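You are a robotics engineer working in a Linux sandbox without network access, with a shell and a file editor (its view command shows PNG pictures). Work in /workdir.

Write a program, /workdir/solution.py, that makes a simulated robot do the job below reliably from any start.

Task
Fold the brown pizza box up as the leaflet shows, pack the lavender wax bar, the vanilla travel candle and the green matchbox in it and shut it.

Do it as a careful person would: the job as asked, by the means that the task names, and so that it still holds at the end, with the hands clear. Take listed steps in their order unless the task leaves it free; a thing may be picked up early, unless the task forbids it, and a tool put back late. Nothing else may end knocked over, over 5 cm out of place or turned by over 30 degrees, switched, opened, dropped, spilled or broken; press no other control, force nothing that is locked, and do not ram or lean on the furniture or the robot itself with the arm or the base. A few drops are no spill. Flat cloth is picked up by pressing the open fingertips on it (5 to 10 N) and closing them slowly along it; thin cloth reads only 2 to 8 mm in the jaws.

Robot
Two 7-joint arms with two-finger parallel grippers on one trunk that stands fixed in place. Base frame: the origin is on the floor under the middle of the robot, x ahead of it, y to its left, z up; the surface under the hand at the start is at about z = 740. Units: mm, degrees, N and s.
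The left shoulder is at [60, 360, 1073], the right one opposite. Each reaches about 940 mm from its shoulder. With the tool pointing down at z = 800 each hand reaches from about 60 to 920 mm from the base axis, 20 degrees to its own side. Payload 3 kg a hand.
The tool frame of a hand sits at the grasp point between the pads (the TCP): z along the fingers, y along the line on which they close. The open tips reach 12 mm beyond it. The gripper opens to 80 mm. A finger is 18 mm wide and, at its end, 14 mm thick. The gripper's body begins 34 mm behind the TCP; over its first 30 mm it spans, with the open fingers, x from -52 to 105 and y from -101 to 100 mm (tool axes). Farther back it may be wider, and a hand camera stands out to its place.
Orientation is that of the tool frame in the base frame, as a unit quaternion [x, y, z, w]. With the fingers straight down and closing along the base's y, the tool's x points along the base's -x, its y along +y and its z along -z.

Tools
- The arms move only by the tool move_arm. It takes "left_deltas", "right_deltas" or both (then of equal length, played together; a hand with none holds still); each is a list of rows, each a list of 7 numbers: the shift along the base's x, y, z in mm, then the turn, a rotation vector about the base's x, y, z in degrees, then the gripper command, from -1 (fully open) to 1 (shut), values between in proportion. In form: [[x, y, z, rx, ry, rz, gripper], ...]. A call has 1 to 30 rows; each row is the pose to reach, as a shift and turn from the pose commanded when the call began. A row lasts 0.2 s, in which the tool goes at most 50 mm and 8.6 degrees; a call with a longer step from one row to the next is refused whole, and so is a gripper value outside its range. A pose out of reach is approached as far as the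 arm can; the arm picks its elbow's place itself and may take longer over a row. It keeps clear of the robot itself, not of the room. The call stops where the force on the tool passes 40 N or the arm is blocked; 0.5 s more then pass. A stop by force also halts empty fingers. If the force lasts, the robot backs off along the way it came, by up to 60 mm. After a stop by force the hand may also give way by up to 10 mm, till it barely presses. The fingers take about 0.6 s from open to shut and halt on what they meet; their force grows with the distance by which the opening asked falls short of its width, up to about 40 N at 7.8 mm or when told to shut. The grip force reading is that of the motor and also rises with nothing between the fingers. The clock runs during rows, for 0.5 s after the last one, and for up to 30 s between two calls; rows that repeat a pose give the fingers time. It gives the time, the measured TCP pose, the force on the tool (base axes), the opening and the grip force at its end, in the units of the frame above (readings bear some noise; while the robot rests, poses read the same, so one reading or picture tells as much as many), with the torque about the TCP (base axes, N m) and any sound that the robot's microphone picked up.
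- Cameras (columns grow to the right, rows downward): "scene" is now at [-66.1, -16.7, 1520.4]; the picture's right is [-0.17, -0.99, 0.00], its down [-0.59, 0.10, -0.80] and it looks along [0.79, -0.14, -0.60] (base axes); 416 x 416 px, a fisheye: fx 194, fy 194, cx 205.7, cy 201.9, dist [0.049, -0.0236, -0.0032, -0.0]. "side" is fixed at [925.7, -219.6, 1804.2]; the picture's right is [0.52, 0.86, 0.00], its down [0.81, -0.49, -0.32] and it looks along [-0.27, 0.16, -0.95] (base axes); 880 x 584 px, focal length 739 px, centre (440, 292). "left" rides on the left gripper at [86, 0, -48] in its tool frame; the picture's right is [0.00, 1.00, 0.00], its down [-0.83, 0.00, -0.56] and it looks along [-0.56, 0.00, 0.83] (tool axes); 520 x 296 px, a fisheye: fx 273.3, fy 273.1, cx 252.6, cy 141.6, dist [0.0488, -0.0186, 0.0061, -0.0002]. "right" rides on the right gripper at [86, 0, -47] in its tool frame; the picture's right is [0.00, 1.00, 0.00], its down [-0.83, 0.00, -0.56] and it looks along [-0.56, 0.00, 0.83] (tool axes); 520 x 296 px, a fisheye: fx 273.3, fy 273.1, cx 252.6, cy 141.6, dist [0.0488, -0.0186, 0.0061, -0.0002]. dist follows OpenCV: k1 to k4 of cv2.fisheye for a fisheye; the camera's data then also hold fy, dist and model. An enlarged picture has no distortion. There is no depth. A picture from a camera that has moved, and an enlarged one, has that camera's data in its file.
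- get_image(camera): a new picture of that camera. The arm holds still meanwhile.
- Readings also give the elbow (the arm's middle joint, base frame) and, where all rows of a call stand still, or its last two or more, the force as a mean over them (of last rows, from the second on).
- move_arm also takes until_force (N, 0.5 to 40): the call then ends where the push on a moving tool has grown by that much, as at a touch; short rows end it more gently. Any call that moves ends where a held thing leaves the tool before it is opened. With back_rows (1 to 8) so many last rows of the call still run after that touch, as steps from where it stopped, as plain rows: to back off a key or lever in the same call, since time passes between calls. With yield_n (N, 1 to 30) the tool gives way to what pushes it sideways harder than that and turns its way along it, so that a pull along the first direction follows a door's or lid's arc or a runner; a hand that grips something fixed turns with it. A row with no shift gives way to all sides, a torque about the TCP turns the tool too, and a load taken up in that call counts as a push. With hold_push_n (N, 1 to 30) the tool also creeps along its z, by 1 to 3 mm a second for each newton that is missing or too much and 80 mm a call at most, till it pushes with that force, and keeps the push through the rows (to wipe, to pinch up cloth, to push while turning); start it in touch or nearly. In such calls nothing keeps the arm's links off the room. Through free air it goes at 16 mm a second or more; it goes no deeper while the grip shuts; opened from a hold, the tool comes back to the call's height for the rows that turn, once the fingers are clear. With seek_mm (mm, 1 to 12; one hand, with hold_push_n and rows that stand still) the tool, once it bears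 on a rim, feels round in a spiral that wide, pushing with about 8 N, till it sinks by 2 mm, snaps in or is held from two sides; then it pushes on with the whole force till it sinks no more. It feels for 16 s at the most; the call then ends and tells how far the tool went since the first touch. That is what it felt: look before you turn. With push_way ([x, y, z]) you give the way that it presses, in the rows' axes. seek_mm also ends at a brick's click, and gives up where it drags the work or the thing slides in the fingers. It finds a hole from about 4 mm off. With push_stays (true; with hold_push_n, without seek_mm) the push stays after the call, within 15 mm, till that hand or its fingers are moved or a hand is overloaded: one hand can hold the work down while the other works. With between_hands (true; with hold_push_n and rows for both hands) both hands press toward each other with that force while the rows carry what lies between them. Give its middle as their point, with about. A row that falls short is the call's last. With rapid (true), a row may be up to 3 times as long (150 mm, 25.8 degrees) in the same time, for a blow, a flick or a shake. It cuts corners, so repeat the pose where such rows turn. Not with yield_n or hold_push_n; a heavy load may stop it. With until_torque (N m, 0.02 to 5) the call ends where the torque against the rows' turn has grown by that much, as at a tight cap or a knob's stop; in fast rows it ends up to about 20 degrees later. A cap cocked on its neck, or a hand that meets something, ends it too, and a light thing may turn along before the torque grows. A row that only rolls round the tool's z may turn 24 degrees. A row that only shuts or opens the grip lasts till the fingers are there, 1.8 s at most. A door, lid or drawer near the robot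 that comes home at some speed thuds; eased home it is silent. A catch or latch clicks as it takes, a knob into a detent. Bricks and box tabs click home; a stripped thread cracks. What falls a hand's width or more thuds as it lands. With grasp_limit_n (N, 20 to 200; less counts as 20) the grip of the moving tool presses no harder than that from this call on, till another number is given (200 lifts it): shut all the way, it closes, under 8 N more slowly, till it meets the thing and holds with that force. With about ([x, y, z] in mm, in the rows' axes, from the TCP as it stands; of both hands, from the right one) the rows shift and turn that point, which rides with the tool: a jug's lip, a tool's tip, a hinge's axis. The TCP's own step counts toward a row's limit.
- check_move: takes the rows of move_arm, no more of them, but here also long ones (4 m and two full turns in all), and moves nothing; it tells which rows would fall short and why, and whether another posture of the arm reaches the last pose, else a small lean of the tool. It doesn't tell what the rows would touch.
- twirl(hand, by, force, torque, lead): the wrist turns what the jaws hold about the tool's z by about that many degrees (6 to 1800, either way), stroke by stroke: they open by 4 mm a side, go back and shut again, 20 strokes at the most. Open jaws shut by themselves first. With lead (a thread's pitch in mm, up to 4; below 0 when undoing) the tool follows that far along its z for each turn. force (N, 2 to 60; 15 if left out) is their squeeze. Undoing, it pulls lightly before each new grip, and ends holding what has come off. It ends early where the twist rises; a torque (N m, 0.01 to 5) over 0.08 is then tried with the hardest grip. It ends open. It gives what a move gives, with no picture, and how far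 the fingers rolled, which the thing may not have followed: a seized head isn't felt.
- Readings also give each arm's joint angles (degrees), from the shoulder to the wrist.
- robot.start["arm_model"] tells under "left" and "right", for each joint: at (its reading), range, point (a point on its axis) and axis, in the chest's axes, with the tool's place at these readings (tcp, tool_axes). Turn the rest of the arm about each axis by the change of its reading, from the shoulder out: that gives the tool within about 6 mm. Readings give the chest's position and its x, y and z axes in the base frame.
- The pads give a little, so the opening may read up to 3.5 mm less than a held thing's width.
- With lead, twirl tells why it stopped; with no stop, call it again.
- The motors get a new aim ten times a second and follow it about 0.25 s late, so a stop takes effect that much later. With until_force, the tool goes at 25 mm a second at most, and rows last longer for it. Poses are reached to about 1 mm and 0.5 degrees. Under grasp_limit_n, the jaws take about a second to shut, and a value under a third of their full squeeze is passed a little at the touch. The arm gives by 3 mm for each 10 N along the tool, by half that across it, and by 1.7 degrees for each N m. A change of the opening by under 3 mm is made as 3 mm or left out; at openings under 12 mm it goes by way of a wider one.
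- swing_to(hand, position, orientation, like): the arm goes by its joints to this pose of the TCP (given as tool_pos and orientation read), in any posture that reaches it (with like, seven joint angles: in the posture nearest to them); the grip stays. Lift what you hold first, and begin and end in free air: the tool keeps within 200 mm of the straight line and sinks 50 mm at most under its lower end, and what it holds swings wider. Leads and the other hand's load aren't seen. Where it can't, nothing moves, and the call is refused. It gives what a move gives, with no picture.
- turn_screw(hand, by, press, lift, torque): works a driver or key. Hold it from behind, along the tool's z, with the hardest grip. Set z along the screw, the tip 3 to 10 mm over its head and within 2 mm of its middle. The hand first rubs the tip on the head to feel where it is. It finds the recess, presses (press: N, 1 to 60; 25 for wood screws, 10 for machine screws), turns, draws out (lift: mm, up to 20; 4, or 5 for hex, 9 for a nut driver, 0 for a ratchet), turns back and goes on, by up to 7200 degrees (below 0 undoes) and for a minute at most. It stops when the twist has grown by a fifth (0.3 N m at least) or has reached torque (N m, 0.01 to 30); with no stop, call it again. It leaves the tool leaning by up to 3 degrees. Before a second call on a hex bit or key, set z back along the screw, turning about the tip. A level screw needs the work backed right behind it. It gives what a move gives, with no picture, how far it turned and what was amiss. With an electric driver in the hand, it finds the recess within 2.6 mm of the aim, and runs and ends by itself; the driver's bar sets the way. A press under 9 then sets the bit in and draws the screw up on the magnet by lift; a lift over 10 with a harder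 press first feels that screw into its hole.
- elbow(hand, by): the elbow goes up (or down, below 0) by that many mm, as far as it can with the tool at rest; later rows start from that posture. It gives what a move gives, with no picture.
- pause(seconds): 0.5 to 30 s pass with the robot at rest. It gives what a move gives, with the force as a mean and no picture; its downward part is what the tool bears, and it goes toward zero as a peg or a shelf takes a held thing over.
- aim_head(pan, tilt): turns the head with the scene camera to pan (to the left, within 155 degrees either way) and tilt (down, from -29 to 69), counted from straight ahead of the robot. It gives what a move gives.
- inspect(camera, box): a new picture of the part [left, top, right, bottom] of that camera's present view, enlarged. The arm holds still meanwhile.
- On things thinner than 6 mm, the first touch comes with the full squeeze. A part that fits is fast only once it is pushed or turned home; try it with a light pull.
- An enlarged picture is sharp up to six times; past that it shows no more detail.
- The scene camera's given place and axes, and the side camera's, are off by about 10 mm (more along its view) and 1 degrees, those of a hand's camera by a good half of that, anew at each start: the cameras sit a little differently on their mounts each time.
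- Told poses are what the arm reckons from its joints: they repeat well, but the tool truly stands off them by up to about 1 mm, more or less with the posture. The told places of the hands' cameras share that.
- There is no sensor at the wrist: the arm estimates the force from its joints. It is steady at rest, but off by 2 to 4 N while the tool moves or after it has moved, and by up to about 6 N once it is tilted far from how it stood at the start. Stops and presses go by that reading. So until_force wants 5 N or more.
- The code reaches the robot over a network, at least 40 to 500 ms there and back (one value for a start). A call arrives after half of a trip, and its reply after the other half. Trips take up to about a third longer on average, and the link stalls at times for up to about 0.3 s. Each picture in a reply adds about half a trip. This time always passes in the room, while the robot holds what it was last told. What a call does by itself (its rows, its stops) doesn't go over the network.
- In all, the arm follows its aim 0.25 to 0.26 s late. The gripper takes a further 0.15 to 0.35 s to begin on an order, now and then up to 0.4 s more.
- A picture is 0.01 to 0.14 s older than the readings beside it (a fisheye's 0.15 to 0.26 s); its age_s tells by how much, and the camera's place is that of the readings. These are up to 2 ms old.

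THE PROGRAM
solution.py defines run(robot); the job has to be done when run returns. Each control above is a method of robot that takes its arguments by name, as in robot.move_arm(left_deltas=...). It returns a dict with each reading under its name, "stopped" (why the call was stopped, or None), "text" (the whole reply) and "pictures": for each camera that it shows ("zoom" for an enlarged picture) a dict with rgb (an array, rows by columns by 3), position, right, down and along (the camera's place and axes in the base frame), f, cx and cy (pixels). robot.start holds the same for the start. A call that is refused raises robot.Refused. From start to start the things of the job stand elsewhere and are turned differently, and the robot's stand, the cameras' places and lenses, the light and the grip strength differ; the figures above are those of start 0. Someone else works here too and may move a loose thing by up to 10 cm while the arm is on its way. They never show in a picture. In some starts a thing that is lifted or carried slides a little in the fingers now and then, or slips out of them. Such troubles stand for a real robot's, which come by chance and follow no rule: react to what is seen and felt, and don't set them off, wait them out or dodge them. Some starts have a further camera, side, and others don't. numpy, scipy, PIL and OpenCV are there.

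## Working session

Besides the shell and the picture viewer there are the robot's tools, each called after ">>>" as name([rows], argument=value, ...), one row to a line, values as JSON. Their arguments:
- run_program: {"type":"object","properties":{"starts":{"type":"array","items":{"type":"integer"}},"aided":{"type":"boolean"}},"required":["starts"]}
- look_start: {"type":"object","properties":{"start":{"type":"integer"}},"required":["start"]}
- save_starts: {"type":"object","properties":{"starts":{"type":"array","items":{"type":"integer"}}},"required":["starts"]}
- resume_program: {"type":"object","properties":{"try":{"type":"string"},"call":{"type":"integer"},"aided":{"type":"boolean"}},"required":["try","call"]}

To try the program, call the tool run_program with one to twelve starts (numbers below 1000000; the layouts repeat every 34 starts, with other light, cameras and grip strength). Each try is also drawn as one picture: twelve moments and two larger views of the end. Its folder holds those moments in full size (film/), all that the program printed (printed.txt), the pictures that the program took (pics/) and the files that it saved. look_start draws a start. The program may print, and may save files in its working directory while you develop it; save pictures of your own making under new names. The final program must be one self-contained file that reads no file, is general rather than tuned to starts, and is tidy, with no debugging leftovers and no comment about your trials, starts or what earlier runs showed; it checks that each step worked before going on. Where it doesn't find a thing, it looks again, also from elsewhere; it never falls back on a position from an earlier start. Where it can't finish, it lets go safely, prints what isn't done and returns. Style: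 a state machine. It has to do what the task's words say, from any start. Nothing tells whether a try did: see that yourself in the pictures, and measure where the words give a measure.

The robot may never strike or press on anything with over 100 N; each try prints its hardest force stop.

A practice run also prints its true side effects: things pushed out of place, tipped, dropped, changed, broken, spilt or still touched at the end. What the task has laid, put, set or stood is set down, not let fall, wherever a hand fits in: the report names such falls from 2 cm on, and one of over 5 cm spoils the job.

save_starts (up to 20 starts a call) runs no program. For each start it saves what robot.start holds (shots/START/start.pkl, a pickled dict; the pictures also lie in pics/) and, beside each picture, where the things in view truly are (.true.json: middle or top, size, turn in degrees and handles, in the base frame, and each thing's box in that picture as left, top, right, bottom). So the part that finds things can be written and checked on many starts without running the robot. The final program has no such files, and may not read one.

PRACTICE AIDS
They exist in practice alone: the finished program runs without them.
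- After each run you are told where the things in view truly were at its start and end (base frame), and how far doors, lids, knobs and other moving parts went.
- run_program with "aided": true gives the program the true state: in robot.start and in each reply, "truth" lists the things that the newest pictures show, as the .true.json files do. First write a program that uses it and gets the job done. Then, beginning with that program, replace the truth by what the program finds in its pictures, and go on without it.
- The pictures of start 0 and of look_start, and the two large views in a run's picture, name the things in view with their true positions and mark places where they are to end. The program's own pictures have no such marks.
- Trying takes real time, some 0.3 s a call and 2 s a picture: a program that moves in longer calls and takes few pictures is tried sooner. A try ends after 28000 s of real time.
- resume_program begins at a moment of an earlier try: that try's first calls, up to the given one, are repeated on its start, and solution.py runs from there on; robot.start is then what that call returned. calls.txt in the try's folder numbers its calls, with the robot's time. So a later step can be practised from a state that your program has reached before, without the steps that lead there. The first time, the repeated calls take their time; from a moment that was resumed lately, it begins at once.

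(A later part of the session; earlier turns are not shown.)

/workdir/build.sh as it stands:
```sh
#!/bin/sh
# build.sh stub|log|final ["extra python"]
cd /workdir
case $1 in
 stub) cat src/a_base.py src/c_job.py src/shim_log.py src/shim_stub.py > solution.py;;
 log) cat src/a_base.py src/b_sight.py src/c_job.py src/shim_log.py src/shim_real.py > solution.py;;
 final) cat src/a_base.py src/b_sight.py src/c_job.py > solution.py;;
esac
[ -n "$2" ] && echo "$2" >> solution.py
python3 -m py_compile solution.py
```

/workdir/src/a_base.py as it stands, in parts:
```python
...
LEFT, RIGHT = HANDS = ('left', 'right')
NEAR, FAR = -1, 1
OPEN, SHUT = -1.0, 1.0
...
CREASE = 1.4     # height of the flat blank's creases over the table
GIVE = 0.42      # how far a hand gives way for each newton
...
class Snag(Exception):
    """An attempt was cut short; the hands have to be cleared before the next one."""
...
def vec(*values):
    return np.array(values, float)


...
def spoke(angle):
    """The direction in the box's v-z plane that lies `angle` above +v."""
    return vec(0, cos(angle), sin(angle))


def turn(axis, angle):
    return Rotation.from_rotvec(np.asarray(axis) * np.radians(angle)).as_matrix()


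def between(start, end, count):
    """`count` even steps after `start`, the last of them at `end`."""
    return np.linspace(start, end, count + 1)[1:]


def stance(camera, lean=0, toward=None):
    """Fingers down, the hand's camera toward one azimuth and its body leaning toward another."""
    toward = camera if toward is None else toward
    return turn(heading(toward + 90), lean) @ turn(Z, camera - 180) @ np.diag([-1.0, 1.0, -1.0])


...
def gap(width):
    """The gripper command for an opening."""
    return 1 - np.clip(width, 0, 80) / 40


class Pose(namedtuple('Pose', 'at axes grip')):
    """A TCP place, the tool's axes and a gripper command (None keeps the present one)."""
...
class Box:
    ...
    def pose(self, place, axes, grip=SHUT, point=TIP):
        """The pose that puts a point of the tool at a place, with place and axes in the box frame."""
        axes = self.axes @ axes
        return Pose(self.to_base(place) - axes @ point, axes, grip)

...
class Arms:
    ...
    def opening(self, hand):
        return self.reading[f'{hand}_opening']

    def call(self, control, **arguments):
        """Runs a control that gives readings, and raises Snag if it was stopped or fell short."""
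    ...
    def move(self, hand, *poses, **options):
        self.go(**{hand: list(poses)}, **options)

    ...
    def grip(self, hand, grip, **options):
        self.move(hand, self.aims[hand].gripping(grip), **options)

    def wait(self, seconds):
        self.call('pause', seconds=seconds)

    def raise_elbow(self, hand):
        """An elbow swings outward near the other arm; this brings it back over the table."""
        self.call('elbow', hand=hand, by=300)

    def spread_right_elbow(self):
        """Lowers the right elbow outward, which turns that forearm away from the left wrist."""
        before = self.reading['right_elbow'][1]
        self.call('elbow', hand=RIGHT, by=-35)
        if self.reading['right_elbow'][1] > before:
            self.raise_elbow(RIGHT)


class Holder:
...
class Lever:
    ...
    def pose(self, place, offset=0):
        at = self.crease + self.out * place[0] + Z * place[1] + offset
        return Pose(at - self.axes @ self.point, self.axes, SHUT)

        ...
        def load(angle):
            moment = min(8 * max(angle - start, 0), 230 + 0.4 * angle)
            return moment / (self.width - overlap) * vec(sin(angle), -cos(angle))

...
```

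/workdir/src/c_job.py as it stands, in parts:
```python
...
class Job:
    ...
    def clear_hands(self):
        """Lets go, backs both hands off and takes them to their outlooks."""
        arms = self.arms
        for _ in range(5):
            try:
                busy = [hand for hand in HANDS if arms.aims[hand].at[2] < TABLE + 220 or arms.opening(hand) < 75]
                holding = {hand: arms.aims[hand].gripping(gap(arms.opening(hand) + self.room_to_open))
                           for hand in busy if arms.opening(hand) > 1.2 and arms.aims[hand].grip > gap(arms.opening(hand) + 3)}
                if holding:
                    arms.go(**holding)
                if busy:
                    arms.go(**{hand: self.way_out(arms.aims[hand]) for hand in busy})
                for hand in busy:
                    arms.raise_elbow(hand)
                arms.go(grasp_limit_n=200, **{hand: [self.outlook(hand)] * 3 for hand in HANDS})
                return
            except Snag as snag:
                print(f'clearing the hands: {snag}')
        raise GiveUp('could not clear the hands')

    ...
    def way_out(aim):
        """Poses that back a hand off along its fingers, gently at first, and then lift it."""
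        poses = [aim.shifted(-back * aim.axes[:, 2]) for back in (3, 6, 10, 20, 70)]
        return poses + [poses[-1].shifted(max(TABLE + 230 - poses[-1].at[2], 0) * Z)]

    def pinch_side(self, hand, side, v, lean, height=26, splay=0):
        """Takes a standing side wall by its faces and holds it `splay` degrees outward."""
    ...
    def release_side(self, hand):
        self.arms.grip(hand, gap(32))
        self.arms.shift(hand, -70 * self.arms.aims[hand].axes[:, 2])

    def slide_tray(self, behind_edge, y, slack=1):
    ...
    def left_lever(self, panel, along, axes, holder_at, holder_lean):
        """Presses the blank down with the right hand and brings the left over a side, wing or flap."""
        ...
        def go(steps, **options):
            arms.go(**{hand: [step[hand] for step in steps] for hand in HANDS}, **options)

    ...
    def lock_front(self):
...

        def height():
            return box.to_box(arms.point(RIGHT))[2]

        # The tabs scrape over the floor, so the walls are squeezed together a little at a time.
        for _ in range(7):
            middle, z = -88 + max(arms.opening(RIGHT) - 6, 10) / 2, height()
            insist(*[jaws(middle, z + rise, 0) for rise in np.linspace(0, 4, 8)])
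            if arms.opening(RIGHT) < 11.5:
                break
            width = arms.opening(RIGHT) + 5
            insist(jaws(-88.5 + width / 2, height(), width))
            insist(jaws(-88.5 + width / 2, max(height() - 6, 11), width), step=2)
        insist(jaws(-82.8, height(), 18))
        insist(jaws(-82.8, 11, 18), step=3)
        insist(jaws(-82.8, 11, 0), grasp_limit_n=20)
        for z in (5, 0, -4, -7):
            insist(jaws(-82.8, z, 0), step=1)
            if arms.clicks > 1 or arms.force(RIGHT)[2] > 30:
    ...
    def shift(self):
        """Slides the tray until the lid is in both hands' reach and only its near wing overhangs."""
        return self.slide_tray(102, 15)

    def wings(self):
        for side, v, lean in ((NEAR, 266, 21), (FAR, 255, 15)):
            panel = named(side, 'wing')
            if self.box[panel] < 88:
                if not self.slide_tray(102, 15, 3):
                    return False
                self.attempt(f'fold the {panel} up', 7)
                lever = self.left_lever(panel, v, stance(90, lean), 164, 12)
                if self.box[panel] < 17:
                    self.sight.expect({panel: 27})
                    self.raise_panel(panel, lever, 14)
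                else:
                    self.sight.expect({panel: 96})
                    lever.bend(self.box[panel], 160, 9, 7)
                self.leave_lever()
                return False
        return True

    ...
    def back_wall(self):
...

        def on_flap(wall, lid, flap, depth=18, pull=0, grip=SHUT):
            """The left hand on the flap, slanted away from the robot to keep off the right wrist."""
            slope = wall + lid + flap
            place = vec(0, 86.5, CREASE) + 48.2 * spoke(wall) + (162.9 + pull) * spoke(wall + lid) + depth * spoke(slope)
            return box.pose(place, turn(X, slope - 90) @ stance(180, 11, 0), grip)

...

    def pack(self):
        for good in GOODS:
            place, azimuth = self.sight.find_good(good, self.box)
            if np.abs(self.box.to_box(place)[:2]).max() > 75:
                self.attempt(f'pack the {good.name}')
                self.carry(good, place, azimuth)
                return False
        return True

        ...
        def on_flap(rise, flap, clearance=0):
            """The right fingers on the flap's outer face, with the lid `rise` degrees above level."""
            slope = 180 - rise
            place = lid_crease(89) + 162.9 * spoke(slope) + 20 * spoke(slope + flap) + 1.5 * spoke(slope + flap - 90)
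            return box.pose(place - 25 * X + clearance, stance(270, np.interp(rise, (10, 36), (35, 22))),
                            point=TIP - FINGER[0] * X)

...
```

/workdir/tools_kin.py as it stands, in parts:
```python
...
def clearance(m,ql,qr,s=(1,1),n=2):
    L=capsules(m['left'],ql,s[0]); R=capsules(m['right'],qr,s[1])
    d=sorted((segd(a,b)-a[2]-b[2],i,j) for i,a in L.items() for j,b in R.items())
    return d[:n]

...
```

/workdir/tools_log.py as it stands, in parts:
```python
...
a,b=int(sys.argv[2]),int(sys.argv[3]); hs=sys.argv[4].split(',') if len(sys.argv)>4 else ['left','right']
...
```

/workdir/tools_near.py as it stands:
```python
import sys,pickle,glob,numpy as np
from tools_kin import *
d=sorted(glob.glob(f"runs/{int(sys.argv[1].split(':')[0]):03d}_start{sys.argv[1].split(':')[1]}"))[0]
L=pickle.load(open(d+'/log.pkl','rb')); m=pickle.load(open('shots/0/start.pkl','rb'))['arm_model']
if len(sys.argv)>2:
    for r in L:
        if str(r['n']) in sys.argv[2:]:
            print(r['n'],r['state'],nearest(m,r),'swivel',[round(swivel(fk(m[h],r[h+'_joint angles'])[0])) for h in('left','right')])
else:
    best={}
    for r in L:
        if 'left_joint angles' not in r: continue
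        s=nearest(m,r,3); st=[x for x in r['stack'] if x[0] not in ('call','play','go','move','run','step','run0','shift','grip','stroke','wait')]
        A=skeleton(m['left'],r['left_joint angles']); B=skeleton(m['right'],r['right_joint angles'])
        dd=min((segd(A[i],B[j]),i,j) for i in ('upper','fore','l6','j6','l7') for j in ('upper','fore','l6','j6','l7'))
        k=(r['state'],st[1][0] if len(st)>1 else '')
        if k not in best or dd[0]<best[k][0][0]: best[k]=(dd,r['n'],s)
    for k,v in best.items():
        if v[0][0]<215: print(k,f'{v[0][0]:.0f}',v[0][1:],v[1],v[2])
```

```bash
cd /workdir; for s in 14 1 19 23 3 16; do echo == $s; grep -v "^.* RAISE_S\|BEND_S\|EARS\|PLACE\|SURVEY\|RAISE_F\|close\|SHIFT\|FLAP\|WINGS s\|PACK" runs/067_start$s/trace.txt | cut -c1-200 | sed 's/out of reach, approached as far as the arm can//; s/np.float64//g; s/; the commanded.*//; s/| .* 9. 9. \([0-9]*\) \([-0-9]*\) \([-0-9]*\)$/| \1 \2 \3/' | head -12; done
```

```text
== 14
edge [(447.0), (453.0)]
38 CALIBRATE seen 537.0 135.0 -1.0 | 0 0 0 0 0 0 -0 0 -0 0 0 0 -0 0
  STOP 267 [('lock_front', 727), ('insist', 707)] stopped in row 4 (right hand): the held thing left the tool
  STOP 274 [('lock_front', 741), ('insist', 707)] stopped in row 3 (right hand): the held thing left the tool
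  STOP 278 [('lock_front', 741), ('insist', 707)] stopped in row 3 (right hand): the held thing left the tool
  heard 291 click, click
306 LOCK_FRONT seen 529.0 135.0 -2.0 | 90 89 79 86 90 90 89 89 91 0 0 0 -0 0
529 BACK_WALL seen 563.0 49.0 0.0 | 63 -0 0
549 BACK_WALL seen 565.0 51.0 0.0 | 56 13 23
  STOP 556 [('back_wall', 819)] left hand : row 24 (row 24: the arm would meet the other arm; short by 12.0 mm and 2.0 degrees)
  STOP 558 [('clear_hands', 499)] right hand : row 8 (row 8: the arm would meet the other arm; short by 10.0 mm and 0.0 degrees)
  STOP 560 [('clear_hands', 499)] right hand : row 5 (row 5: the arm would meet the other arm; short by 20.0 mm and 0.0 degrees)
== 1
edge [(549.0), (554.0)]
39 CALIBRATE seen 640.0 135.0 -1.0 | 0 0 0 0 0 0 -0 0 0 0 0 0 -0 0
  STOP 269 [('lock_front', 727), ('insist', 707)] stopped in row 4 (right hand): the held thing left the tool
  heard 291 click, click
306 LOCK_FRONT seen 631.0 132.0 -3.0 | 90 89 79 87 90 90 89 88 91 0 0 0 0 -0
524 BACK_WALL seen 664.0 50.0 0.0 | 63 -0 0
544 BACK_WALL seen 664.0 4.0 0.0 | 63 3 19
556 BACK_WALL seen 664.0 50.0 0.0 | 63 3 20
576 BACK_WALL seen 666.0 53.0 0.0 | 55 11 23
596 BACK_WALL seen 668.0 56.0 0.0 | 56 18 25
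calls 597 seconds 897
== 19
edge [(449.0), (459.0)]
39 CALIBRATE seen 542.0 135.0 -1.0 | 0 0 0 0 0 0 0 0 -0 0 0 0 -0 0
291 LOCK_FRONT seen 532.0 133.0 -2.0 | 76 81 83 86 85 87 6 11 -2 0 0 0 -0 0
  heard 313 click, click
328 LOCK_FRONT seen 531.0 134.0 -2.0 | 90 89 83 86 90 90 89 89 90 0 0 0 0 -0
547 BACK_WALL seen 565.0 49.0 0.0 | 64 -0 0
567 BACK_WALL seen 566.0 48.0 0.0 | 62 35 -1
647 SHUT_LID seen 566.0 47.0 -2.0 | 86 88 93
calls 647 seconds 882
== 23
edge [(498.0), (510.0)]
39 CALIBRATE seen 593.0 135.0 -1.0 | 0 0 0 0 0 0 0 0 -0 0 0 0 -0 0
  STOP 269 [('lock_front', 727), ('insist', 707)] stopped in row 4 (right hand): the held thing left the tool
  heard 276 click, click
291 LOCK_FRONT seen 582.0 131.0 -2.0 | 90 89 78 87 90 90 89 89 90 0 0 0 -0 0
514 BACK_WALL seen 616.0 49.0 0.0 | 63 -0 0
534 BACK_WALL seen 617.0 53.0 0.0 | 55 7 28
  STOP 548 [('clear_hands', 499)] stopped in row 7 (right hand): the arm was blocked (forearm on something outside)
  STOP 550 [('clear_hands', 499)] stopped in row 3 (right hand): the arm was blocked (forearm on something outside)
  STOP 551 [('clear_hands', 499)] stopped in row 3 (right hand): the arm was blocked (forearm on something outside)
  STOP 552 [('clear_hands', 499)] stopped in row 3 (right hand): the arm was blocked (forearm on something outside)
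  STOP 553 [('clear_hands', 499)] stopped in row 3 (right hand): the arm was blocked (forearm on something outside)
== 3
edge [(450.0), (451.0)]
39 CALIBRATE seen 538.0 135.0 0.0 | 0 0 0 0 0 0 0 0 0 0 0 0 -0 0
  STOP 266 [('lock_front', 727), ('insist', 707)] stopped in row 4 (right hand): the held thing left the tool
  STOP 267 [('lock_front', 727), ('insist', 707)] stopped in row 3 (right hand): the held thing left the tool
  heard 283 click, click
298 LOCK_FRONT seen 532.0 127.0 -2.0 | 90 89 80 87 90 90 89 89 90 0 0 0 -0 0
523 BACK_WALL seen 562.0 50.0 0.0 | 62 -0 0
543 BACK_WALL seen 564.0 52.0 0.0 | 57 15 21
  STOP 550 [('back_wall', 819)] left hand : row 24 (row 24: the arm would meet the other arm; short by 12.0 mm and 2.0 degrees)
  STOP 552 [('clear_hands', 499)] right hand : row 8 (row 8: the arm would meet the other arm; short by 9.0 mm and 0.0 degrees)
  STOP 554 [('clear_hands', 499)] right hand : row 5 (row 5: the arm would meet the other arm; short by 22.0 mm and 0.0 degrees)
  STOP 556 [('clear_hands', 499)] stopped in row 5 (left hand): the arm was blocked (arm near the other arm)
== 16
edge [(448.0), (448.0)]
49 CALIBRATE seen 535.0 136.0 -1.0 | 0 0 0 0 0 0 -0 0 -0 0 0 0 0 0
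  heard 297 click, click
312 LOCK_FRONT seen 530.0 137.0 -2.0 | 90 89 81 88 90 90 89 89 90 0 0 0 0 -0
  STOP 393 [('wings', 771), ('raise_panel', 567), ('feel_table', 360)] stopped in row 4 (right hand): the arm was blocked (hand on something outside)
  STOP 420 [('raise_panel', 569), ('pry', 393), ('stroke', 355)] stopped in row 4 (right hand): the arm was blocked (hand on the other arm)
567 BACK_WALL seen 560.0 49.0 0.0 | 63 -0 0
587 BACK_WALL seen 558.0 50.0 0.0 | 60 32 6
667 SHUT_LID seen 555.0 50.0 -2.0 | 86 88 94
calls 667 seconds 925
```

```bash
cd /workdir; for s in 23 19 16 1; do echo == $s; n=$(grep BACK_WALL runs/067_start$s/trace.txt | head -1 | cut -d' ' -f1); python3 tools_log.py 67:$s $((n+2)) $((n+19)) 'left,right,right_elbow,back wall,lid,flap,box' | cut -c1-170; done; python3 tools_log.py 67:23 535 551 'right,right_elbow'
```

```text
== 23
516 pinch_si:521 l -22.0,204.8,268.5 F -0,2,1 w80 r -81.5,-51.1,34.1 F 0,-2,-2 w3 e 305,-295,1278 |-0 |0? |63? |0,0,2 y0 t0  
517 spread_r:283 l -22.0,204.8,268.6 F -0,2,1 w80 r -81.7,-51.1,34.0 F 1,-2,-2 w3 e 336,-364,1248 |-0 |0? |63? |0,-1,2 y0 t0  
518 back_wal:814 l 0.4,304.8,18.7 F 0,3,1 w39 r -81.9,-51.2,34.2 F 1,-2,-2 w3 e 336,-364,1248 |-0? |0 |63 |-1,0,2 y0 t0  
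519 back_wal:815 l 0.6,304.6,18.2 F 1,3,1 w3 r -81.4,-50.6,33.9 F 1,-1,-3 w3 e 336,-363,1248 |-0? |0 |66 |0,0,2 y0 t0  
520 back_wal:819 l 0.5,66.7,229.2 F 2,4,-4 w3 r -80.1,-52.4,38.1 F 1,-5,8 w3 e 335,-369,1248 |-0? |74 |30 |2,5,18 y0 t11  
521 back_wal:820 l 0.2,65.8,229.8 F 3,3,-2 w3 r -80.3,-51.8,37.9 F 1,-2,8 w3 e 334,-365,1250 |-0? |71 |30 |2,6,18 y0 t10  
522 back_wal:821 l -0.1,217.3,183.3 F 2,2,2 w3 r -81.2,-51.0,36.3 F 0,-2,4 w3 e 334,-360,1251 |-0? |48 |55 |0,4,11 y0 t6  
523 back_wal:822 l -0.1,217.2,182.3 F 1,1,0 w39 r -81.1,-51.2,36.4 F 0,-2,5 w3 e 334,-362,1250 |-0? |35 |55 |1,4,11 y0 t6  
524 back_wal:823 l -0.2,188.3,247.4 F 1,1,-1 w39 r -81.0,-51.2,36.4 F 1,-1,4 w3 e 334,-362,1251 |-0? |35 |55 |1,4,11 y0 t6  
525 release_:526 l 0.0,188.3,246.8 F 1,1,-0 w39 r -81.1,-51.5,36.4 F 1,-1,-1 w32 e 334,-361,1251 |7 |35? |55 |1,4,1 y0 t0  
526 release_:527 l -0.1,187.8,246.9 F 1,2,0 w39 r -81.8,-88.2,93.6 F 2,-0,-2 w32 e 299,-399,1292 |7? |28 |55 |1,4,1 y0 t0  
527 clear_ha:497 l 0.1,188.1,246.7 F 1,2,0 w70 r -81.7,-88.1,93.4 F 1,-0,-3 w62 e 299,-399,1292 |7? |28 |55 |1,4,1 y0 t0  
528 clear_ha:499 l 13.5,162.7,310.6 F 1,1,-1 w70 r -81.4,-125.5,219.6 F 1,-1,-3 w62 e 208,-426,1357 |7? |28 |55 |1,4,1 y0 t0  
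529 raise_el:278 l 13.3,162.8,310.8 F 1,1,-1 w70 r -81.6,-125.0,219.7 F 1,-1,-3 w62 e 208,-427,1356 |7? |28 |55 |1,4,1 y0 t0  
530 raise_el:278 l 13.4,163.1,310.8 F 2,2,-0 w70 r -81.9,-124.9,220.3 F 1,-2,-3 w62 e 186,-378,1374 |7? |28 |55 |1,4,1 y0 t0  
531 clear_ha:502 l 0.7,250.1,268.1 F -0,2,1 w80 r 0.3,-190.7,268.3 F 1,-2,-2 w80 e 215,-362,1360 |7? |28 |55 |1,4,1 y0 t0  
== 19
549 pinch_si:521 l -25.5,212.4,267.3 F -1,0,0 w80 r -81.2,-50.7,35.0 F -1,2,2 w3 e 274,-267,1301 |0 |0? |64? |0,0,2 y0 t0  
550 spread_r:283 l -25.4,212.3,267.3 F -1,1,-0 w80 r -80.6,-51.1,35.3 F -1,2,2 w3 e 320,-347,1271 |-0 |0? |64? |1,-1,2 y0 t0  
551 back_wal:814 l -0.5,304.7,17.6 F -2,0,0 w40 r -80.8,-51.2,35.3 F -2,1,2 w3 e 319,-346,1271 |-0? |0 |64 |1,-1,2 y0 t0  
552 back_wal:815 l -0.5,304.6,17.5 F -2,0,0 w3 r -80.6,-51.0,35.2 F -1,2,2 w3 e 319,-346,1271 |-0? |0 |67 |1,-1,2 y0 t0  
553 back_wal:819 l -0.2,65.8,229.7 F 2,-0,0 w3 r -80.3,-51.7,36.1 F 0,1,4 w3 e 317,-343,1273 |-0? |10 |44 |1,0,5 y0 t2  
554 back_wal:820 l -0.5,66.1,229.3 F 2,0,-1 w3 r -80.6,-51.7,36.2 F -1,-0,5 w3 e 318,-344,1273 |-0? |9 |44 |1,0,4 y0 t2  
555 back_wal:821 l -0.7,217.0,182.0 F -1,-2,-2 w3 r -80.3,-50.5,35.7 F -0,1,3 w3 e 320,-348,1270 |-0? |2 |62 |1,0,3 y0 t1  
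556 back_wal:822 l -0.7,217.5,181.7 F -1,-0,-1 w40 r -80.5,-51.0,35.3 F 1,1,3 w3 e 319,-345,1272 |-0? |-0 |62 |1,-1,2 y0 t0  
557 back_wal:823 l -0.5,188.9,246.9 F -0,-0,-2 w40 r -80.6,-51.0,35.3 F 1,0,1 w3 e 319,-345,1272 |-0? |-0 |62 |1,-1,2 y0 t0  
558 release_:526 l -0.5,189.0,246.5 F -0,-1,-2 w40 r -80.5,-51.0,35.3 F 0,1,-0 w32 e 320,-348,1270 |-0? |-0? |62 |1,-1,1 y0 t0  
559 release_:527 l -0.8,188.6,246.6 F -0,-0,-1 w40 r -80.7,-88.4,94.2 F -1,0,1 w32 e 275,-380,1318 |-0? |-1 |62 |1,-1,1 y0 t0  
560 clear_ha:497 l -0.5,188.7,246.5 F 0,-0,-1 w70 r -80.5,-87.9,94.3 F -1,0,0 w62 e 275,-380,1318 |-0? |-1 |62 |1,-1,1 y0 t0  
561 clear_ha:499 l 13.1,162.7,310.1 F -0,-0,-2 w70 r -81.2,-125.5,220.5 F -1,0,2 w62 e 149,-381,1386 |-0? |-1 |62 |1,-1,1 y0 t0  
562 raise_el:278 l 13.1,162.8,310.1 F -0,-0,-1 w70 r -81.0,-125.7,220.6 F -1,1,2 w62 e 149,-381,1387 |-0? |-1 |62 |1,-1,1 y0 t0  
563 raise_el:278 l 13.1,162.8,310.1 F -0,-1,-1 w70 r -81.1,-124.9,220.9 F -0,0,2 w62 e 130,-343,1392 |-0? |-1 |62 |1,-1,1 y0 t0  
564 clear_ha:502 l -0.3,250.2,268.0 F -1,0,-1 w80 r 0.8,-190.9,269.4 F -0,-1,0 w80 e 145,-298,1382 |35 |-1 |62 |1,-1,1 y0 t0  
== 16
569 pinch_si:521 l -13.7,213.1,267.9 F 0,-1,0 w80 r -80.8,-50.9,33.9 F 2,0,-2 w3 e 293,-295,1293 |-0 |0? |63? |0,0,2 y0 t0  
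570 spread_r:283 l -13.7,213.1,268.0 F -0,0,0 w80 r -80.7,-50.5,33.8 F 3,1,-1 w3 e 325,-358,1264 |-0 |0? |63? |0,0,2 y0 t0  
571 back_wal:814 l 1.2,305.0,17.7 F -2,2,2 w40 r -80.7,-50.9,33.8 F 2,1,1 w3 e 325,-358,1264 |-0? |0 |63 |0,0,2 y0 t0  
572 back_wal:815 l 1.0,304.9,17.5 F -2,1,2 w3 r -80.6,-50.6,33.8 F 3,2,-1 w3 e 325,-358,1264 |-0? |0 |66 |0,0,2 y0 t0  
573 back_wal:819 l 1.0,66.0,230.5 F 1,1,-1 w3 r -80.3,-50.9,34.8 F 2,1,2 w3 e 324,-357,1265 |-0? |19 |42 |0,2,6 y0 t3  
574 back_wal:820 l 1.0,66.1,230.2 F 0,1,-3 w3 r -80.6,-51.0,34.7 F 1,0,3 w3 e 324,-358,1265 |-0? |19 |42 |0,1,6 y0 t3  
575 back_wal:821 l 1.4,216.9,181.6 F -1,-3,-2 w3 r -80.1,-50.7,34.0 F 2,1,-0 w3 e 325,-359,1264 |-0? |8 |60 |0,1,3 y0 t1  
576 back_wal:822 l 1.1,217.7,182.8 F -1,-0,-2 w40 r -80.5,-50.5,33.9 F 2,2,-1 w3 e 324,-357,1265 |-0? |7 |60 |0,1,3 y0 t1  
577 back_wal:823 l 0.8,188.4,246.7 F -0,-1,-4 w40 r -80.6,-50.8,33.8 F 2,2,-1 w3 e 324,-357,1265 |-0? |7 |60 |0,0,2 y0 t1  
578 release_:526 l 1.1,188.5,246.8 F -0,-1,-3 w40 r -80.6,-50.7,33.8 F 2,1,-3 w32 e 324,-357,1265 |-0? |6 |60 |-1,0,1 y0 t0  
579 release_:527 l 1.3,188.3,246.4 F -1,-2,-1 w40 r -80.0,-88.0,92.7 F 2,2,-3 w32 e 283,-399,1308 |-0? |6 |60 |-1,0,1 y0 t0  
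580 clear_ha:497 l 1.1,187.8,247.1 F -1,-1,-1 w70 r -80.3,-87.8,92.8 F 1,2,-3 w62 e 283,-399,1308 |-0? |6 |60 |-1,0,1 y0 t0  
581 clear_ha:499 l 14.0,162.6,310.5 F -0,-1,-1 w70 r -80.6,-124.9,219.3 F 3,2,-2 w62 e 177,-440,1367 |-0? |6 |60 |-1,0,1 y0 t0  
582 raise_el:278 l 14.2,163.0,310.4 F -0,-1,-2 w70 r -80.5,-124.9,219.2 F 3,2,-2 w62 e 177,-440,1367 |-0? |6 |60 |-1,0,1 y0 t0  
583 raise_el:278 l 14.1,163.0,310.4 F -0,-0,-1 w70 r -80.7,-124.6,219.1 F 3,2,-2 w62 e 129,-345,1392 |-0? |6 |60 |-1,0,1 y0 t0  
584 clear_ha:502 l 1.5,250.2,268.5 F -1,-1,-1 w80 r 0.9,-190.3,267.7 F 0,2,-0 w80 e 141,-301,1384 |32 |6 |60 |-1,0,1 y0 t0  
== 1
526 pinch_si:521 l -29.4,210.2,267.6 F 0,1,-0 w80 r -82.2,-51.1,33.8 F -2,1,-3 w3 e 332,-325,1250 |-0 |0? |63? |0,0,2 y0 t0  
527 spread_r:283 l -29.3,210.1,267.6 F 0,2,-0 w80 r -82.0,-51.4,33.6 F -2,1,-3 w3 e 351,-378,1220 |-0 |0? |63? |0,0,2 y0 t0  
528 back_wal:814 l 0.5,305.0,17.6 F 1,1,0 w40 r -81.5,-51.2,34.0 F -2,1,-4 w3 e 351,-378,1220 |-0? |0 |63 |0,0,2 y0 t0  
529 back_wal:815 l -0.4,305.2,17.5 F 2,2,1 w3 r -81.2,-51.1,34.0 F -2,-0,-4 w3 e 351,-378,1220 |-0? |0 |66 |0,0,2 y0 t0  
530 back_wal:819 l -0.7,65.5,229.6 F -2,2,3 w3 r -81.4,-50.9,33.5 F -2,-1,-3 w3 e 351,-375,1221 |10 |68 |48 |0,-51,20 y0 t12  
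531 back_wal:820 l -0.6,66.0,229.3 F -1,2,2 w3 r -81.3,-51.0,33.6 F -3,-1,-3 w3 e 351,-377,1221 |10 |68 |48 |0,-51,20 y0 t12  
532 back_wal:821 l -2.3,212.2,178.8 F -4,-9,-5 w3 r -80.4,-46.1,38.8 F 0,8,6 w3 e 351,-379,1220 |8 |9 |75 |1,-44,26 y0 t17  
533 back_wal:822 l -3.7,209.2,176.6 F -1,2,2 w40 r -81.2,-50.4,35.9 F -2,1,1 w3 e 350,-375,1223 |5 |18 |63 |0,-49,23 y0 t14  
534 back_wal:823 l -0.3,188.5,246.0 F -1,1,0 w40 r -81.2,-50.3,35.6 F -2,1,1 w3 e 350,-375,1223 |5 |18 |63 |0,-49,23 y0 t14  
535 release_:526 l -0.1,188.7,245.8 F -1,1,1 w40 r -82.0,-50.8,34.3 F -1,-0,-2 w32 e 351,-378,1220 |3 |18? |63 |-1,-46,1 y0 t0  
536 release_:527 l -0.5,188.3,246.0 F -2,2,1 w40 r -82.3,-87.6,93.6 F -1,1,-4 w32 e 321,-414,1262 |3 |18? |63 |-1,-46,1 y0 t0  
537 clear_ha:497 l -0.4,188.7,245.8 F -1,2,2 w70 r -82.3,-87.6,93.6 F -1,1,-4 w62 e 321,-414,1262 |3 |18? |63 |-1,-46,1 y0 t0  
538 clear_ha:499 l 13.0,163.7,309.7 F -2,1,0 w70 r -81.8,-125.7,219.5 F -2,0,-5 w62 e 248,-447,1325 |3? |18? |63 |-1,-46,1 y0 t0  
539 raise_el:278 l 12.9,162.6,309.8 F -2,1,1 w70 r -82.1,-125.2,219.4 F -2,0,-4 w62 e 249,-447,1325 |3? |18? |63 |-1,-46,1 y0 t0  
540 raise_el:278 l 12.9,162.9,309.9 F -1,2,1 w70 r -82.2,-124.4,219.9 F -3,-0,-3 w62 e 214,-360,1361 |3? |18? |63 |-1,-46,1 y0 t0  
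541 clear_ha:502 l 0.1,250.0,267.7 F -0,1,1 w80 r -0.0,-191.0,268.5 F -1,0,-5 w80 e 245,-341,1341 |3? |19 |63 |-1,-46,1 y0 t0  
535 pinch_si:518 r -81.1,-50.6,33.9 F 0,-1,-2 w39 e 341,-371,1240  
536 pinch_si:521 r -81.9,-50.9,34.0 F 1,-0,-2 w3 e 340,-371,1240  
537 spread_r:283 r -81.3,-51.1,34.2 F 1,-1,-2 w3 e 353,-414,1206  
538 back_wal:814 r -81.5,-50.9,34.4 F 1,-3,-2 w3 e 353,-414,1207  
539 back_wal:815 r -81.3,-50.7,34.3 F 2,-2,-2 w3 e 353,-414,1207  
540 back_wal:819 r -80.6,-51.4,36.9 F 1,-3,5 w3 e 353,-417,1206  
541 back_wal:820 r -80.6,-51.4,36.9 F 1,-3,5 w3 e 353,-416,1207  
542 back_wal:821 r -80.8,-51.4,36.2 F -0,-1,3 w3 e 352,-412,1210  
543 back_wal:822 r -80.8,-51.7,36.3 F -1,-1,3 w3 e 352,-413,1209  
544 back_wal:823 r -80.7,-51.7,36.3 F -0,-0,2 w3 e 352,-413,1209  
545 release_:526 r -80.7,-51.3,36.3 F 0,-1,-3 w32 e 352,-412,1210  
546 release_:527 r -82.2,-88.6,93.9 F 2,-0,-3 w32 e 320,-459,1244  
547 clear_ha:497 r -81.7,-88.3,93.7 F 0,-0,-2 w62 e 321,-459,1243  
548 clear_ha:499 r -82.5,-108.1,131.7 F 1,-0,-2 w62 e 296,-484,1261 stopped in r 
549 clear_ha:497 r -82.4,-108.9,130.9 F 1,-2,-2 w80 e 296,-484,1262  
550 clear_ha:499 r -84.2,-107.0,135.4 F 2,-1,-2 w80 e 294,-485,1263 stopped in r 
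```

```bash
cd /workdir; python3 tools_log.py 67:16 384 395 'left,right,box' | cut -c1-150;  python3 tools_log.py 67:16 410 422 'left,right,box' | cut -c1-150; python3 tools_near.py 67:16 393 420; grep -n "WINGS" runs/067_start16/trace.txt | cut -c1-120; python3 tools_log.py 67:19 268 284 'right,front wall,wall top,inner wall' | cut -c1-150
```

```text
384 left_lev:548 l 126.7,363.7,109.5 F -1,-1,0 w0 r 1.7,-188.3,267.6 F 1,0,-1 w80 |0,0,2 y0 t0  
385 raise_el:278 l 126.6,364.1,109.4 F -2,-0,0 w0 r 1.9,-188.0,267.4 F 1,0,-2 w80 |0,0,2 y0 t0  
386 __init__:300 l 126.4,363.5,109.6 F -1,-0,-0 w0 r 0.2,173.2,131.5 F 3,0,-1 w0 |0,0,2 y0 t0  
387 spread_r:283 l 126.4,363.9,109.4 F -1,-0,0 w0 r 0.2,173.0,132.0 F 2,1,-2 w0 |0,0,2 y0 t0  
388 __init__:302 l 126.2,364.0,109.5 F -1,-0,-1 w0 r -0.0,173.3,7.7 F 2,-1,-2 w0 |0,0,2 y0 t0  
389 __init__:303 l 126.1,363.8,109.7 F -1,-0,-1 w0 r 0.2,173.6,5.1 F -1,-3,8 w0 |0,1,2 y0 t0  
390 __init__:305 l 126.0,363.7,109.9 F -1,-0,-1 w0 r 0.1,173.6,4.9 F -2,-3,17 w0 |0,1,2 y0 t0  
391 __init__:305 l 126.0,363.8,109.9 F -0,-0,-1 w0 r 0.2,173.5,4.9 F -0,-1,20 w0 |0,1,2 y0 t0  
392 left_lev:551 l 125.5,295.0,99.0 F -0,2,1 w0 r 0.2,173.5,4.9 F -0,0,19 w0 |0,1,2 y0 t0  
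393 feel_tab:360 l 109.3,245.0,12.6 F -0,0,1 w0 r 0.6,173.1,5.3 F 2,0,0 w0 |0,0,1 y0 t0 stopped in r 
394 clear_ha:499 l 110.0,263.6,218.4 F 0,1,0 w0 r 0.2,158.5,217.6 F 0,1,-1 w0 |0,0,2 y0 t0  
410 feel_tab:360 l 111.1,245.5,10.4 F -2,-2,2 w0 r -0.1,172.7,5.0 F -2,-2,21 w0 |0,0,2 y0 t0  
411 feel_tab:361 l 111.1,245.3,5.4 F -3,-2,5 w0 r -0.0,172.7,5.0 F -1,-2,20 w0 |0,0,2 y0 t0  
412 feel_tab:363 l 137.1,245.2,9.9 F -2,0,-1 w0 r -0.0,172.7,5.0 F -1,-2,21 w0 |0,0,2 y0 t0  
413 pry:378 l 136.5,245.0,2.7 F -1,0,1 w0 r -0.0,172.7,5.0 F -1,-2,20 w0 |0,0,2 y0 t0  
414 pry:386 l 129.6,245.0,3.3 F 0,0,0 w0 r -0.0,172.7,5.0 F -1,-2,21 w0 |0,0,2 y0 t0  
415 pry:386 l 128.4,245.0,3.9 F 4,1,-2 w0 r -0.0,172.7,5.0 F -2,-1,22 w0 |0,0,2 y0 t0  
416 pry:386 l 128.1,245.4,4.2 F 8,5,-2 w0 r 0.3,173.2,4.8 F -12,-10,26 w0 |0,0,2 y0 t0  
417 pry:386 l 127.9,245.3,4.6 F 12,5,-2 w0 r 1.2,173.6,4.9 F -11,-8,23 w0 |0,0,2 y0 t0  
418 pry:386 l 127.6,245.5,3.4 F 13,8,-1 w0 r 2.1,174.2,5.1 F -10,-8,21 w0 |0,0,2 y0 t0  
419 pry:393 l 125.9,245.1,12.8 F 14,8,-2 w0 r 3.5,175.3,5.1 F -11,-7,22 w0 |0,0,2 y0 t0  
420 pry:393 l 117.2,237.8,18.3 F 0,0,-0 w0 r 5.8,176.2,5.4 F 2,0,1 w0 |2,0,1 y0 t0 stopped in r 
421 clear_ha:499 l 116.8,256.4,218.0 F -0,-1,0 w0 r 6.0,161.7,217.0 F 1,1,-2 w0 |2,1,2 y0 t0  
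393 WINGS hand-hand:109 j6-l7:110 j6-l6:110 cam-hand:110 swivel [-5, 33]
420 WINGS hand-hand:99 cam-hand:101 hand-cam:105 j6-l7:112 swivel [-14, 37]
19:353 WINGS seen 548.0 15.0 0.0 | 90 89 81 88 90 90 89 89 90 26 0 0 -0 0
20:383 WINGS seen 546.0 13.0 0.0 | 90 89 81 88 90 90 89 89 91 95 0 0 -0 0
22:400 WINGS seen 546.0 13.0 0.0 | 90 89 81 88 90 90 89 89 91 95 0 0 -0 0
24:427 WINGS seen 548.0 15.0 0.0 | 90 89 81 88 90 90 89 89 91 95 5 0 -0 0
25:459 WINGS seen 547.0 13.0 0.0 | 90 89 81 88 90 90 89 89 91 95 24 0 -0 0
26:489 WINGS seen 548.0 12.0 1.0 | 89 89 81 88 90 90 89 88 91 95 95 0 -0 0
268 insist:707 r 0.4,-77.5,21.0 F 1,2,-0 w28 |7 |11 |-2  
269 insist:707 r -0.1,-78.9,25.7 F 1,3,1 w0 |7 |11 |-2  
270 insist:707 r 0.3,-83.8,26.5 F 1,1,0 w18 |7 |11 |-2  
271 insist:707 r 0.2,-84.3,11.1 F 1,0,1 w18 |7 |11 |-2  
272 insist:707 r 0.2,-84.4,11.3 F 1,0,1 w0 |7 |11 |-2  
273 insist:707 r 0.3,-84.2,5.4 F 0,2,2 w0 |7 |11 |-2  
274 insist:707 r 0.3,-84.5,3.6 F -2,-0,7 w0 |3 |11 |-2  
275 insist:707 r 0.4,-84.5,3.5 F -4,-3,16 w0 |2 |11 |-2  
276 insist:707 r 0.5,-84.4,3.4 F -7,-5,22 w0 |2 |11 |-2  
277 insist:707 r 0.4,-83.9,4.7 F -0,3,2 w12 |4 |11 |-2  
278 insist:707 r 0.6,-83.7,3.3 F -6,-3,18 w12 |1 |11 |-2  
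279 insist:707 r 0.6,-84.8,12.4 F 0,1,-0 w15 |6 |11 |-2  
280 insist:707 r 0.5,-84.8,12.3 F 0,1,-0 w60 |6 |11 |-2  
281 lock_fro:753 r 0.1,-84.8,92.4 F -1,1,1 w60 |6 |11 |-2  
282 release_:526 r 0.4,-84.7,92.3 F -1,1,1 w60 |6 |11 |-2  
283 release_:527 r 0.3,-84.6,92.3 F -0,1,-1 w60 |6 |11 |-2  
```

```bash
cd /workdir; python3 tools_log.py 67:19 246 268 'right,front wall,wall top,inner wall' | cut -c1-150; python3 - <<'E'
import pickle,numpy as np
from tools_kin import *
m=pickle.load(open('shots/0/start.pkl','rb'))['arm_model']
L=pickle.load(open('runs/067_start16/log.pkl','rb'))
for n in (393,410,419,420):
    r=L[n-1]; print(n,clearance(m,r['left_joint angles'],r['right_joint angles'],(-1,1),4), r.get('stopped'))
E
python3 - <<'E'
import pickle,cv2,glob,numpy as np
d=pickle.load(open('/workdir/runs/067_start16/look16.pkl','rb')); print(d['state'],d['n'])
v=d['views']; a=cv2.resize(v['zoom']['rgb'],(592,592)); b=np.vstack([v['left']['rgb'],v['right']['rgb']])
cv2.imwrite('/workdir/v/a.png',np.hstack([a,b])[:,:,::-1])
E
```

```text
246 pry:386 r -43.6,-202.6,1.2 F 0,-9,1 w0 |0 |-0 |0  
247 pry:393 r -43.2,-199.2,26.0 F 1,-5,-0 w0 |7 |7 |6  
248 pry:393 r -42.5,-188.8,49.7 F 2,-5,2 w0 |16 |13 |12  
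249 pry:393 r -42.2,-173.4,70.5 F 0,-4,3 w0 |29 |15 |14  
250 pry:396 r -43.8,-219.4,9.4 F -0,1,0 w0 |9 |1 |1  
251 clear_ha:497 r -43.8,-219.2,9.6 F -0,1,0 w0 |9 |1 |1  
252 clear_ha:499 r -44.1,-218.9,218.6 F 0,1,-1 w0 |9 |1 |1  
253 raise_el:278 r -44.1,-218.9,218.5 F 0,1,-1 w0 |9 |1 |1  
254 raise_el:278 r -44.1,-218.9,218.6 F 0,1,-1 w0 |9 |1 |1  
255 clear_ha:502 r 8.5,-193.8,269.0 F -0,1,-1 w80 |9 |1 |1  
259 pinch_si:518 r 8.4,-193.9,269.0 F -1,2,-1 w80 |9 |1 |1?  
260 pinch_si:521 r 8.4,-193.9,269.0 F -1,2,-1 w80 |9 |1 |1?  
261 lock_fro:714 r 0.7,-236.8,8.5 F -1,1,1 w50 |9 |1 |1  
262 lock_fro:716 r -0.1,-106.3,82.5 F -1,0,0 w50 |7 |11 |-2  
263 insist:707 r 0.1,-80.2,51.4 F -1,2,2 w50 |7 |11 |-2  
264 insist:707 r 0.0,-77.7,42.2 F -1,1,0 w45 |7 |11 |-2  
265 insist:707 r 0.1,-76.7,38.7 F -1,1,0 w42 |7 |11 |-2  
266 insist:707 r 0.1,-76.8,32.9 F -0,1,-0 w39 |7 |11 |-2  
267 insist:707 r 1.0,-77.1,28.4 F -0,1,1 w35 |7 |11 |-2  
393 [(np.float64(1.2055081035628774), 'plate', 'l6'), (np.float64(4.029310706994124), 'plate', 'l6b'), (np.float64(31.56963275813402), 'plate', 'l7'), (np.float64(32.667223968386935), 'hand', 'block')] stopped in row 4 (right hand): the arm was blocked (hand on something outside); the commanded pose is now the measured one
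410 [(np.float64(2.159077321954655), 'plate', 'l6'), (np.float64(5.63119257843681), 'plate', 'l6b'), (np.float64(29.943370095143308), 'plate', 'l7'), (np.float64(34.662710683825026), 'hand', 'block')] None
419 [(np.float64(4.10337711258606), 'plate', 'l6'), (np.float64(7.858064785851923), 'plate', 'l6b'), (np.float64(29.939774904531262), 'plate', 'l7'), (np.float64(34.86157442269881), 'hand', 'block')] None
420 [(np.float64(-0.8587091653905503), 'plate', 'l6'), (np.float64(2.1549637189463198), 'plate', 'l6b'), (np.float64(24.594743518962105), 'hand', 'block'), (np.float64(25.170707059919607), 'block', 'hand')] stopped in row 4 (right hand): the arm was blocked (hand on the other arm); the commanded pose is now the measured one
RAISE_FRONT 266
```

View /workdir/v/a.png

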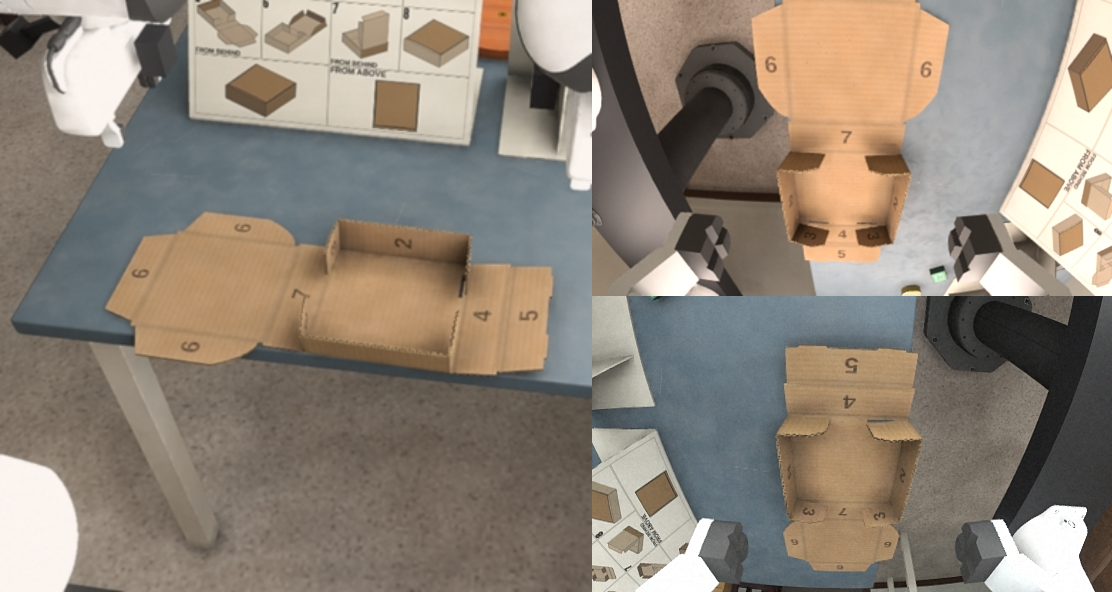

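```bash
cd /workdir
python3 - <<'E'
p='src/a_base.py'; s=open(p).read()
s=s.replace('''        before = self.reading['right_elbow'][1]
        self.call('elbow', hand=RIGHT, by=-35)
        if self.reading['right_elbow'][1] > before:
            self.raise_elbow(RIGHT)
''','''        before = self.reading['right_elbow'][1]
        if before > -310:
            self.call('elbow', hand=RIGHT, by=-30)
            if self.reading['right_elbow'][1] > before:
                self.raise_elbow(RIGHT)
''')
s=s.replace('''    def wait(self, seconds):''','''    def settle(self):
        """With both hands free, takes over the measured place of one that isn't where it is thought to be."""
        for hand, aim in self.aims.items():
            if np.linalg.norm(self.place(hand)[0] - aim.at) > 2.5:
                self.aims[hand] = Pose(*self.place(hand), aim.grip)

    def wait(self, seconds):''')
open(p,'w').write(s)

p='src/c_job.py'; s=open(p).read()
s=s.replace("((NEAR, 266, 21), (FAR, 255, 15))","((NEAR, 266), (FAR, 262))").replace("for side, v, lean in ((NEAR, 266)","for side, v in ((NEAR, 266)").replace("self.left_lever(panel, v, stance(90, lean), 164, 12)","self.left_lever(panel, v, stance(90, 21), 164, 12)")
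old=s[s.index("        def on_flap(wall, lid, flap, depth=18"):s.index("    def pack(self):")]
s=s.replace(old,'''        def on_flap(wall, lid, flap, pull, depth=18, grip=SHUT):
            """The left hand on the flap's near end, slanted away from the right wrist."""
            slope = wall + lid + flap
            place = vec(-45, 86.5, CREASE) + 48.2 * spoke(wall) + (162.9 + pull) * spoke(wall + lid) + depth * spoke(slope)
            return box.pose(place, turn(X, slope - 90) @ stance(180, 20, 0), grip)

        start = vec(box['back wall'], box['lid'], box['flap'] + 3, 0)
        rise, end = box['back wall'] + 0.77 * box['lid'], vec(50, 0, 62, 3)
        self.pinch_side(RIGHT, NEAR, -32, 36, height=38)
        arms.spread_right_elbow()
        arms.shift(RIGHT, -20 * GIVE * Z, step=2)
        arms.move(LEFT, on_flap(*start, 90, gap(40)), on_flap(*start, grip=gap(40)))
        arms.grip(LEFT, SHUT)
        if not 1.2 < arms.opening(LEFT) < 8:
            raise Snag('the flap is not in the fingers')
        marks = [start, *np.array([(max(rise, 4), 0, 62, 8), (max(rise, 14), 0, 48, 10), (max(rise, 38), 0, 46, 10),
                                   (65, 0, 45, 6), (88, 0, 44, 4)])]
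        for a, b in zip(marks, marks[1:]):
            arms.move(LEFT, *[on_flap(*mark) for mark in between(a, b, 7)])
        arms.wait(8)
        arms.move(LEFT, *[on_flap(*mark) for mark in between(marks[-1], end, 10)])
        arms.grip(LEFT, gap(40))
        arms.move(LEFT, on_flap(*end, 90, gap(40)))
        arms.shift(RIGHT, 20 * GIVE * Z, step=3)
        self.release_side(RIGHT)
        return False

''')
s=s.replace("        self.arms.shift(hand, -70 * self.arms.aims[hand].axes[:, 2])\n","        self.arms.shift(hand, 60 * Z)\n")
s=s.replace("for back in (3, 6, 10, 20, 70)]","for back in (3, 6, 10, 20, 40)]")
s=s.replace('''                if holding:
                    arms.go(**holding)
''','''                if holding:
                    arms.go(**holding)
                if arms.reading['right_elbow'][1] < -420:
                    arms.raise_elbow(RIGHT)
''')
s=s.replace('''for hand in HANDS})
                return
''','''for hand in HANDS})
                return arms.settle()
''')
s=s.replace('''            if arms.opening(RIGHT) < 11.5:
                break
''','''            if arms.opening(RIGHT) < 7:
                raise Snag('the rolled wall is not in the fingers')
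            if arms.opening(RIGHT) < 11.5:
                break
''')
s=s.replace("for hand in busy if arms.opening(hand) > 1.2 and arms.aims[hand].grip > gap(arms.opening(hand) + 3)}","for hand in busy if arms.opening(hand) > 1.2 and arms.aims[hand].grip > gap(arms.opening(hand) - 1)}")
open(p,'w').write(s)
E
./build.sh stub "START_AT='BACK_WALL'; STOP_AT='PACK'; RESUME={'edge':504,'clicks':2}"
```

```text
(no output)
```

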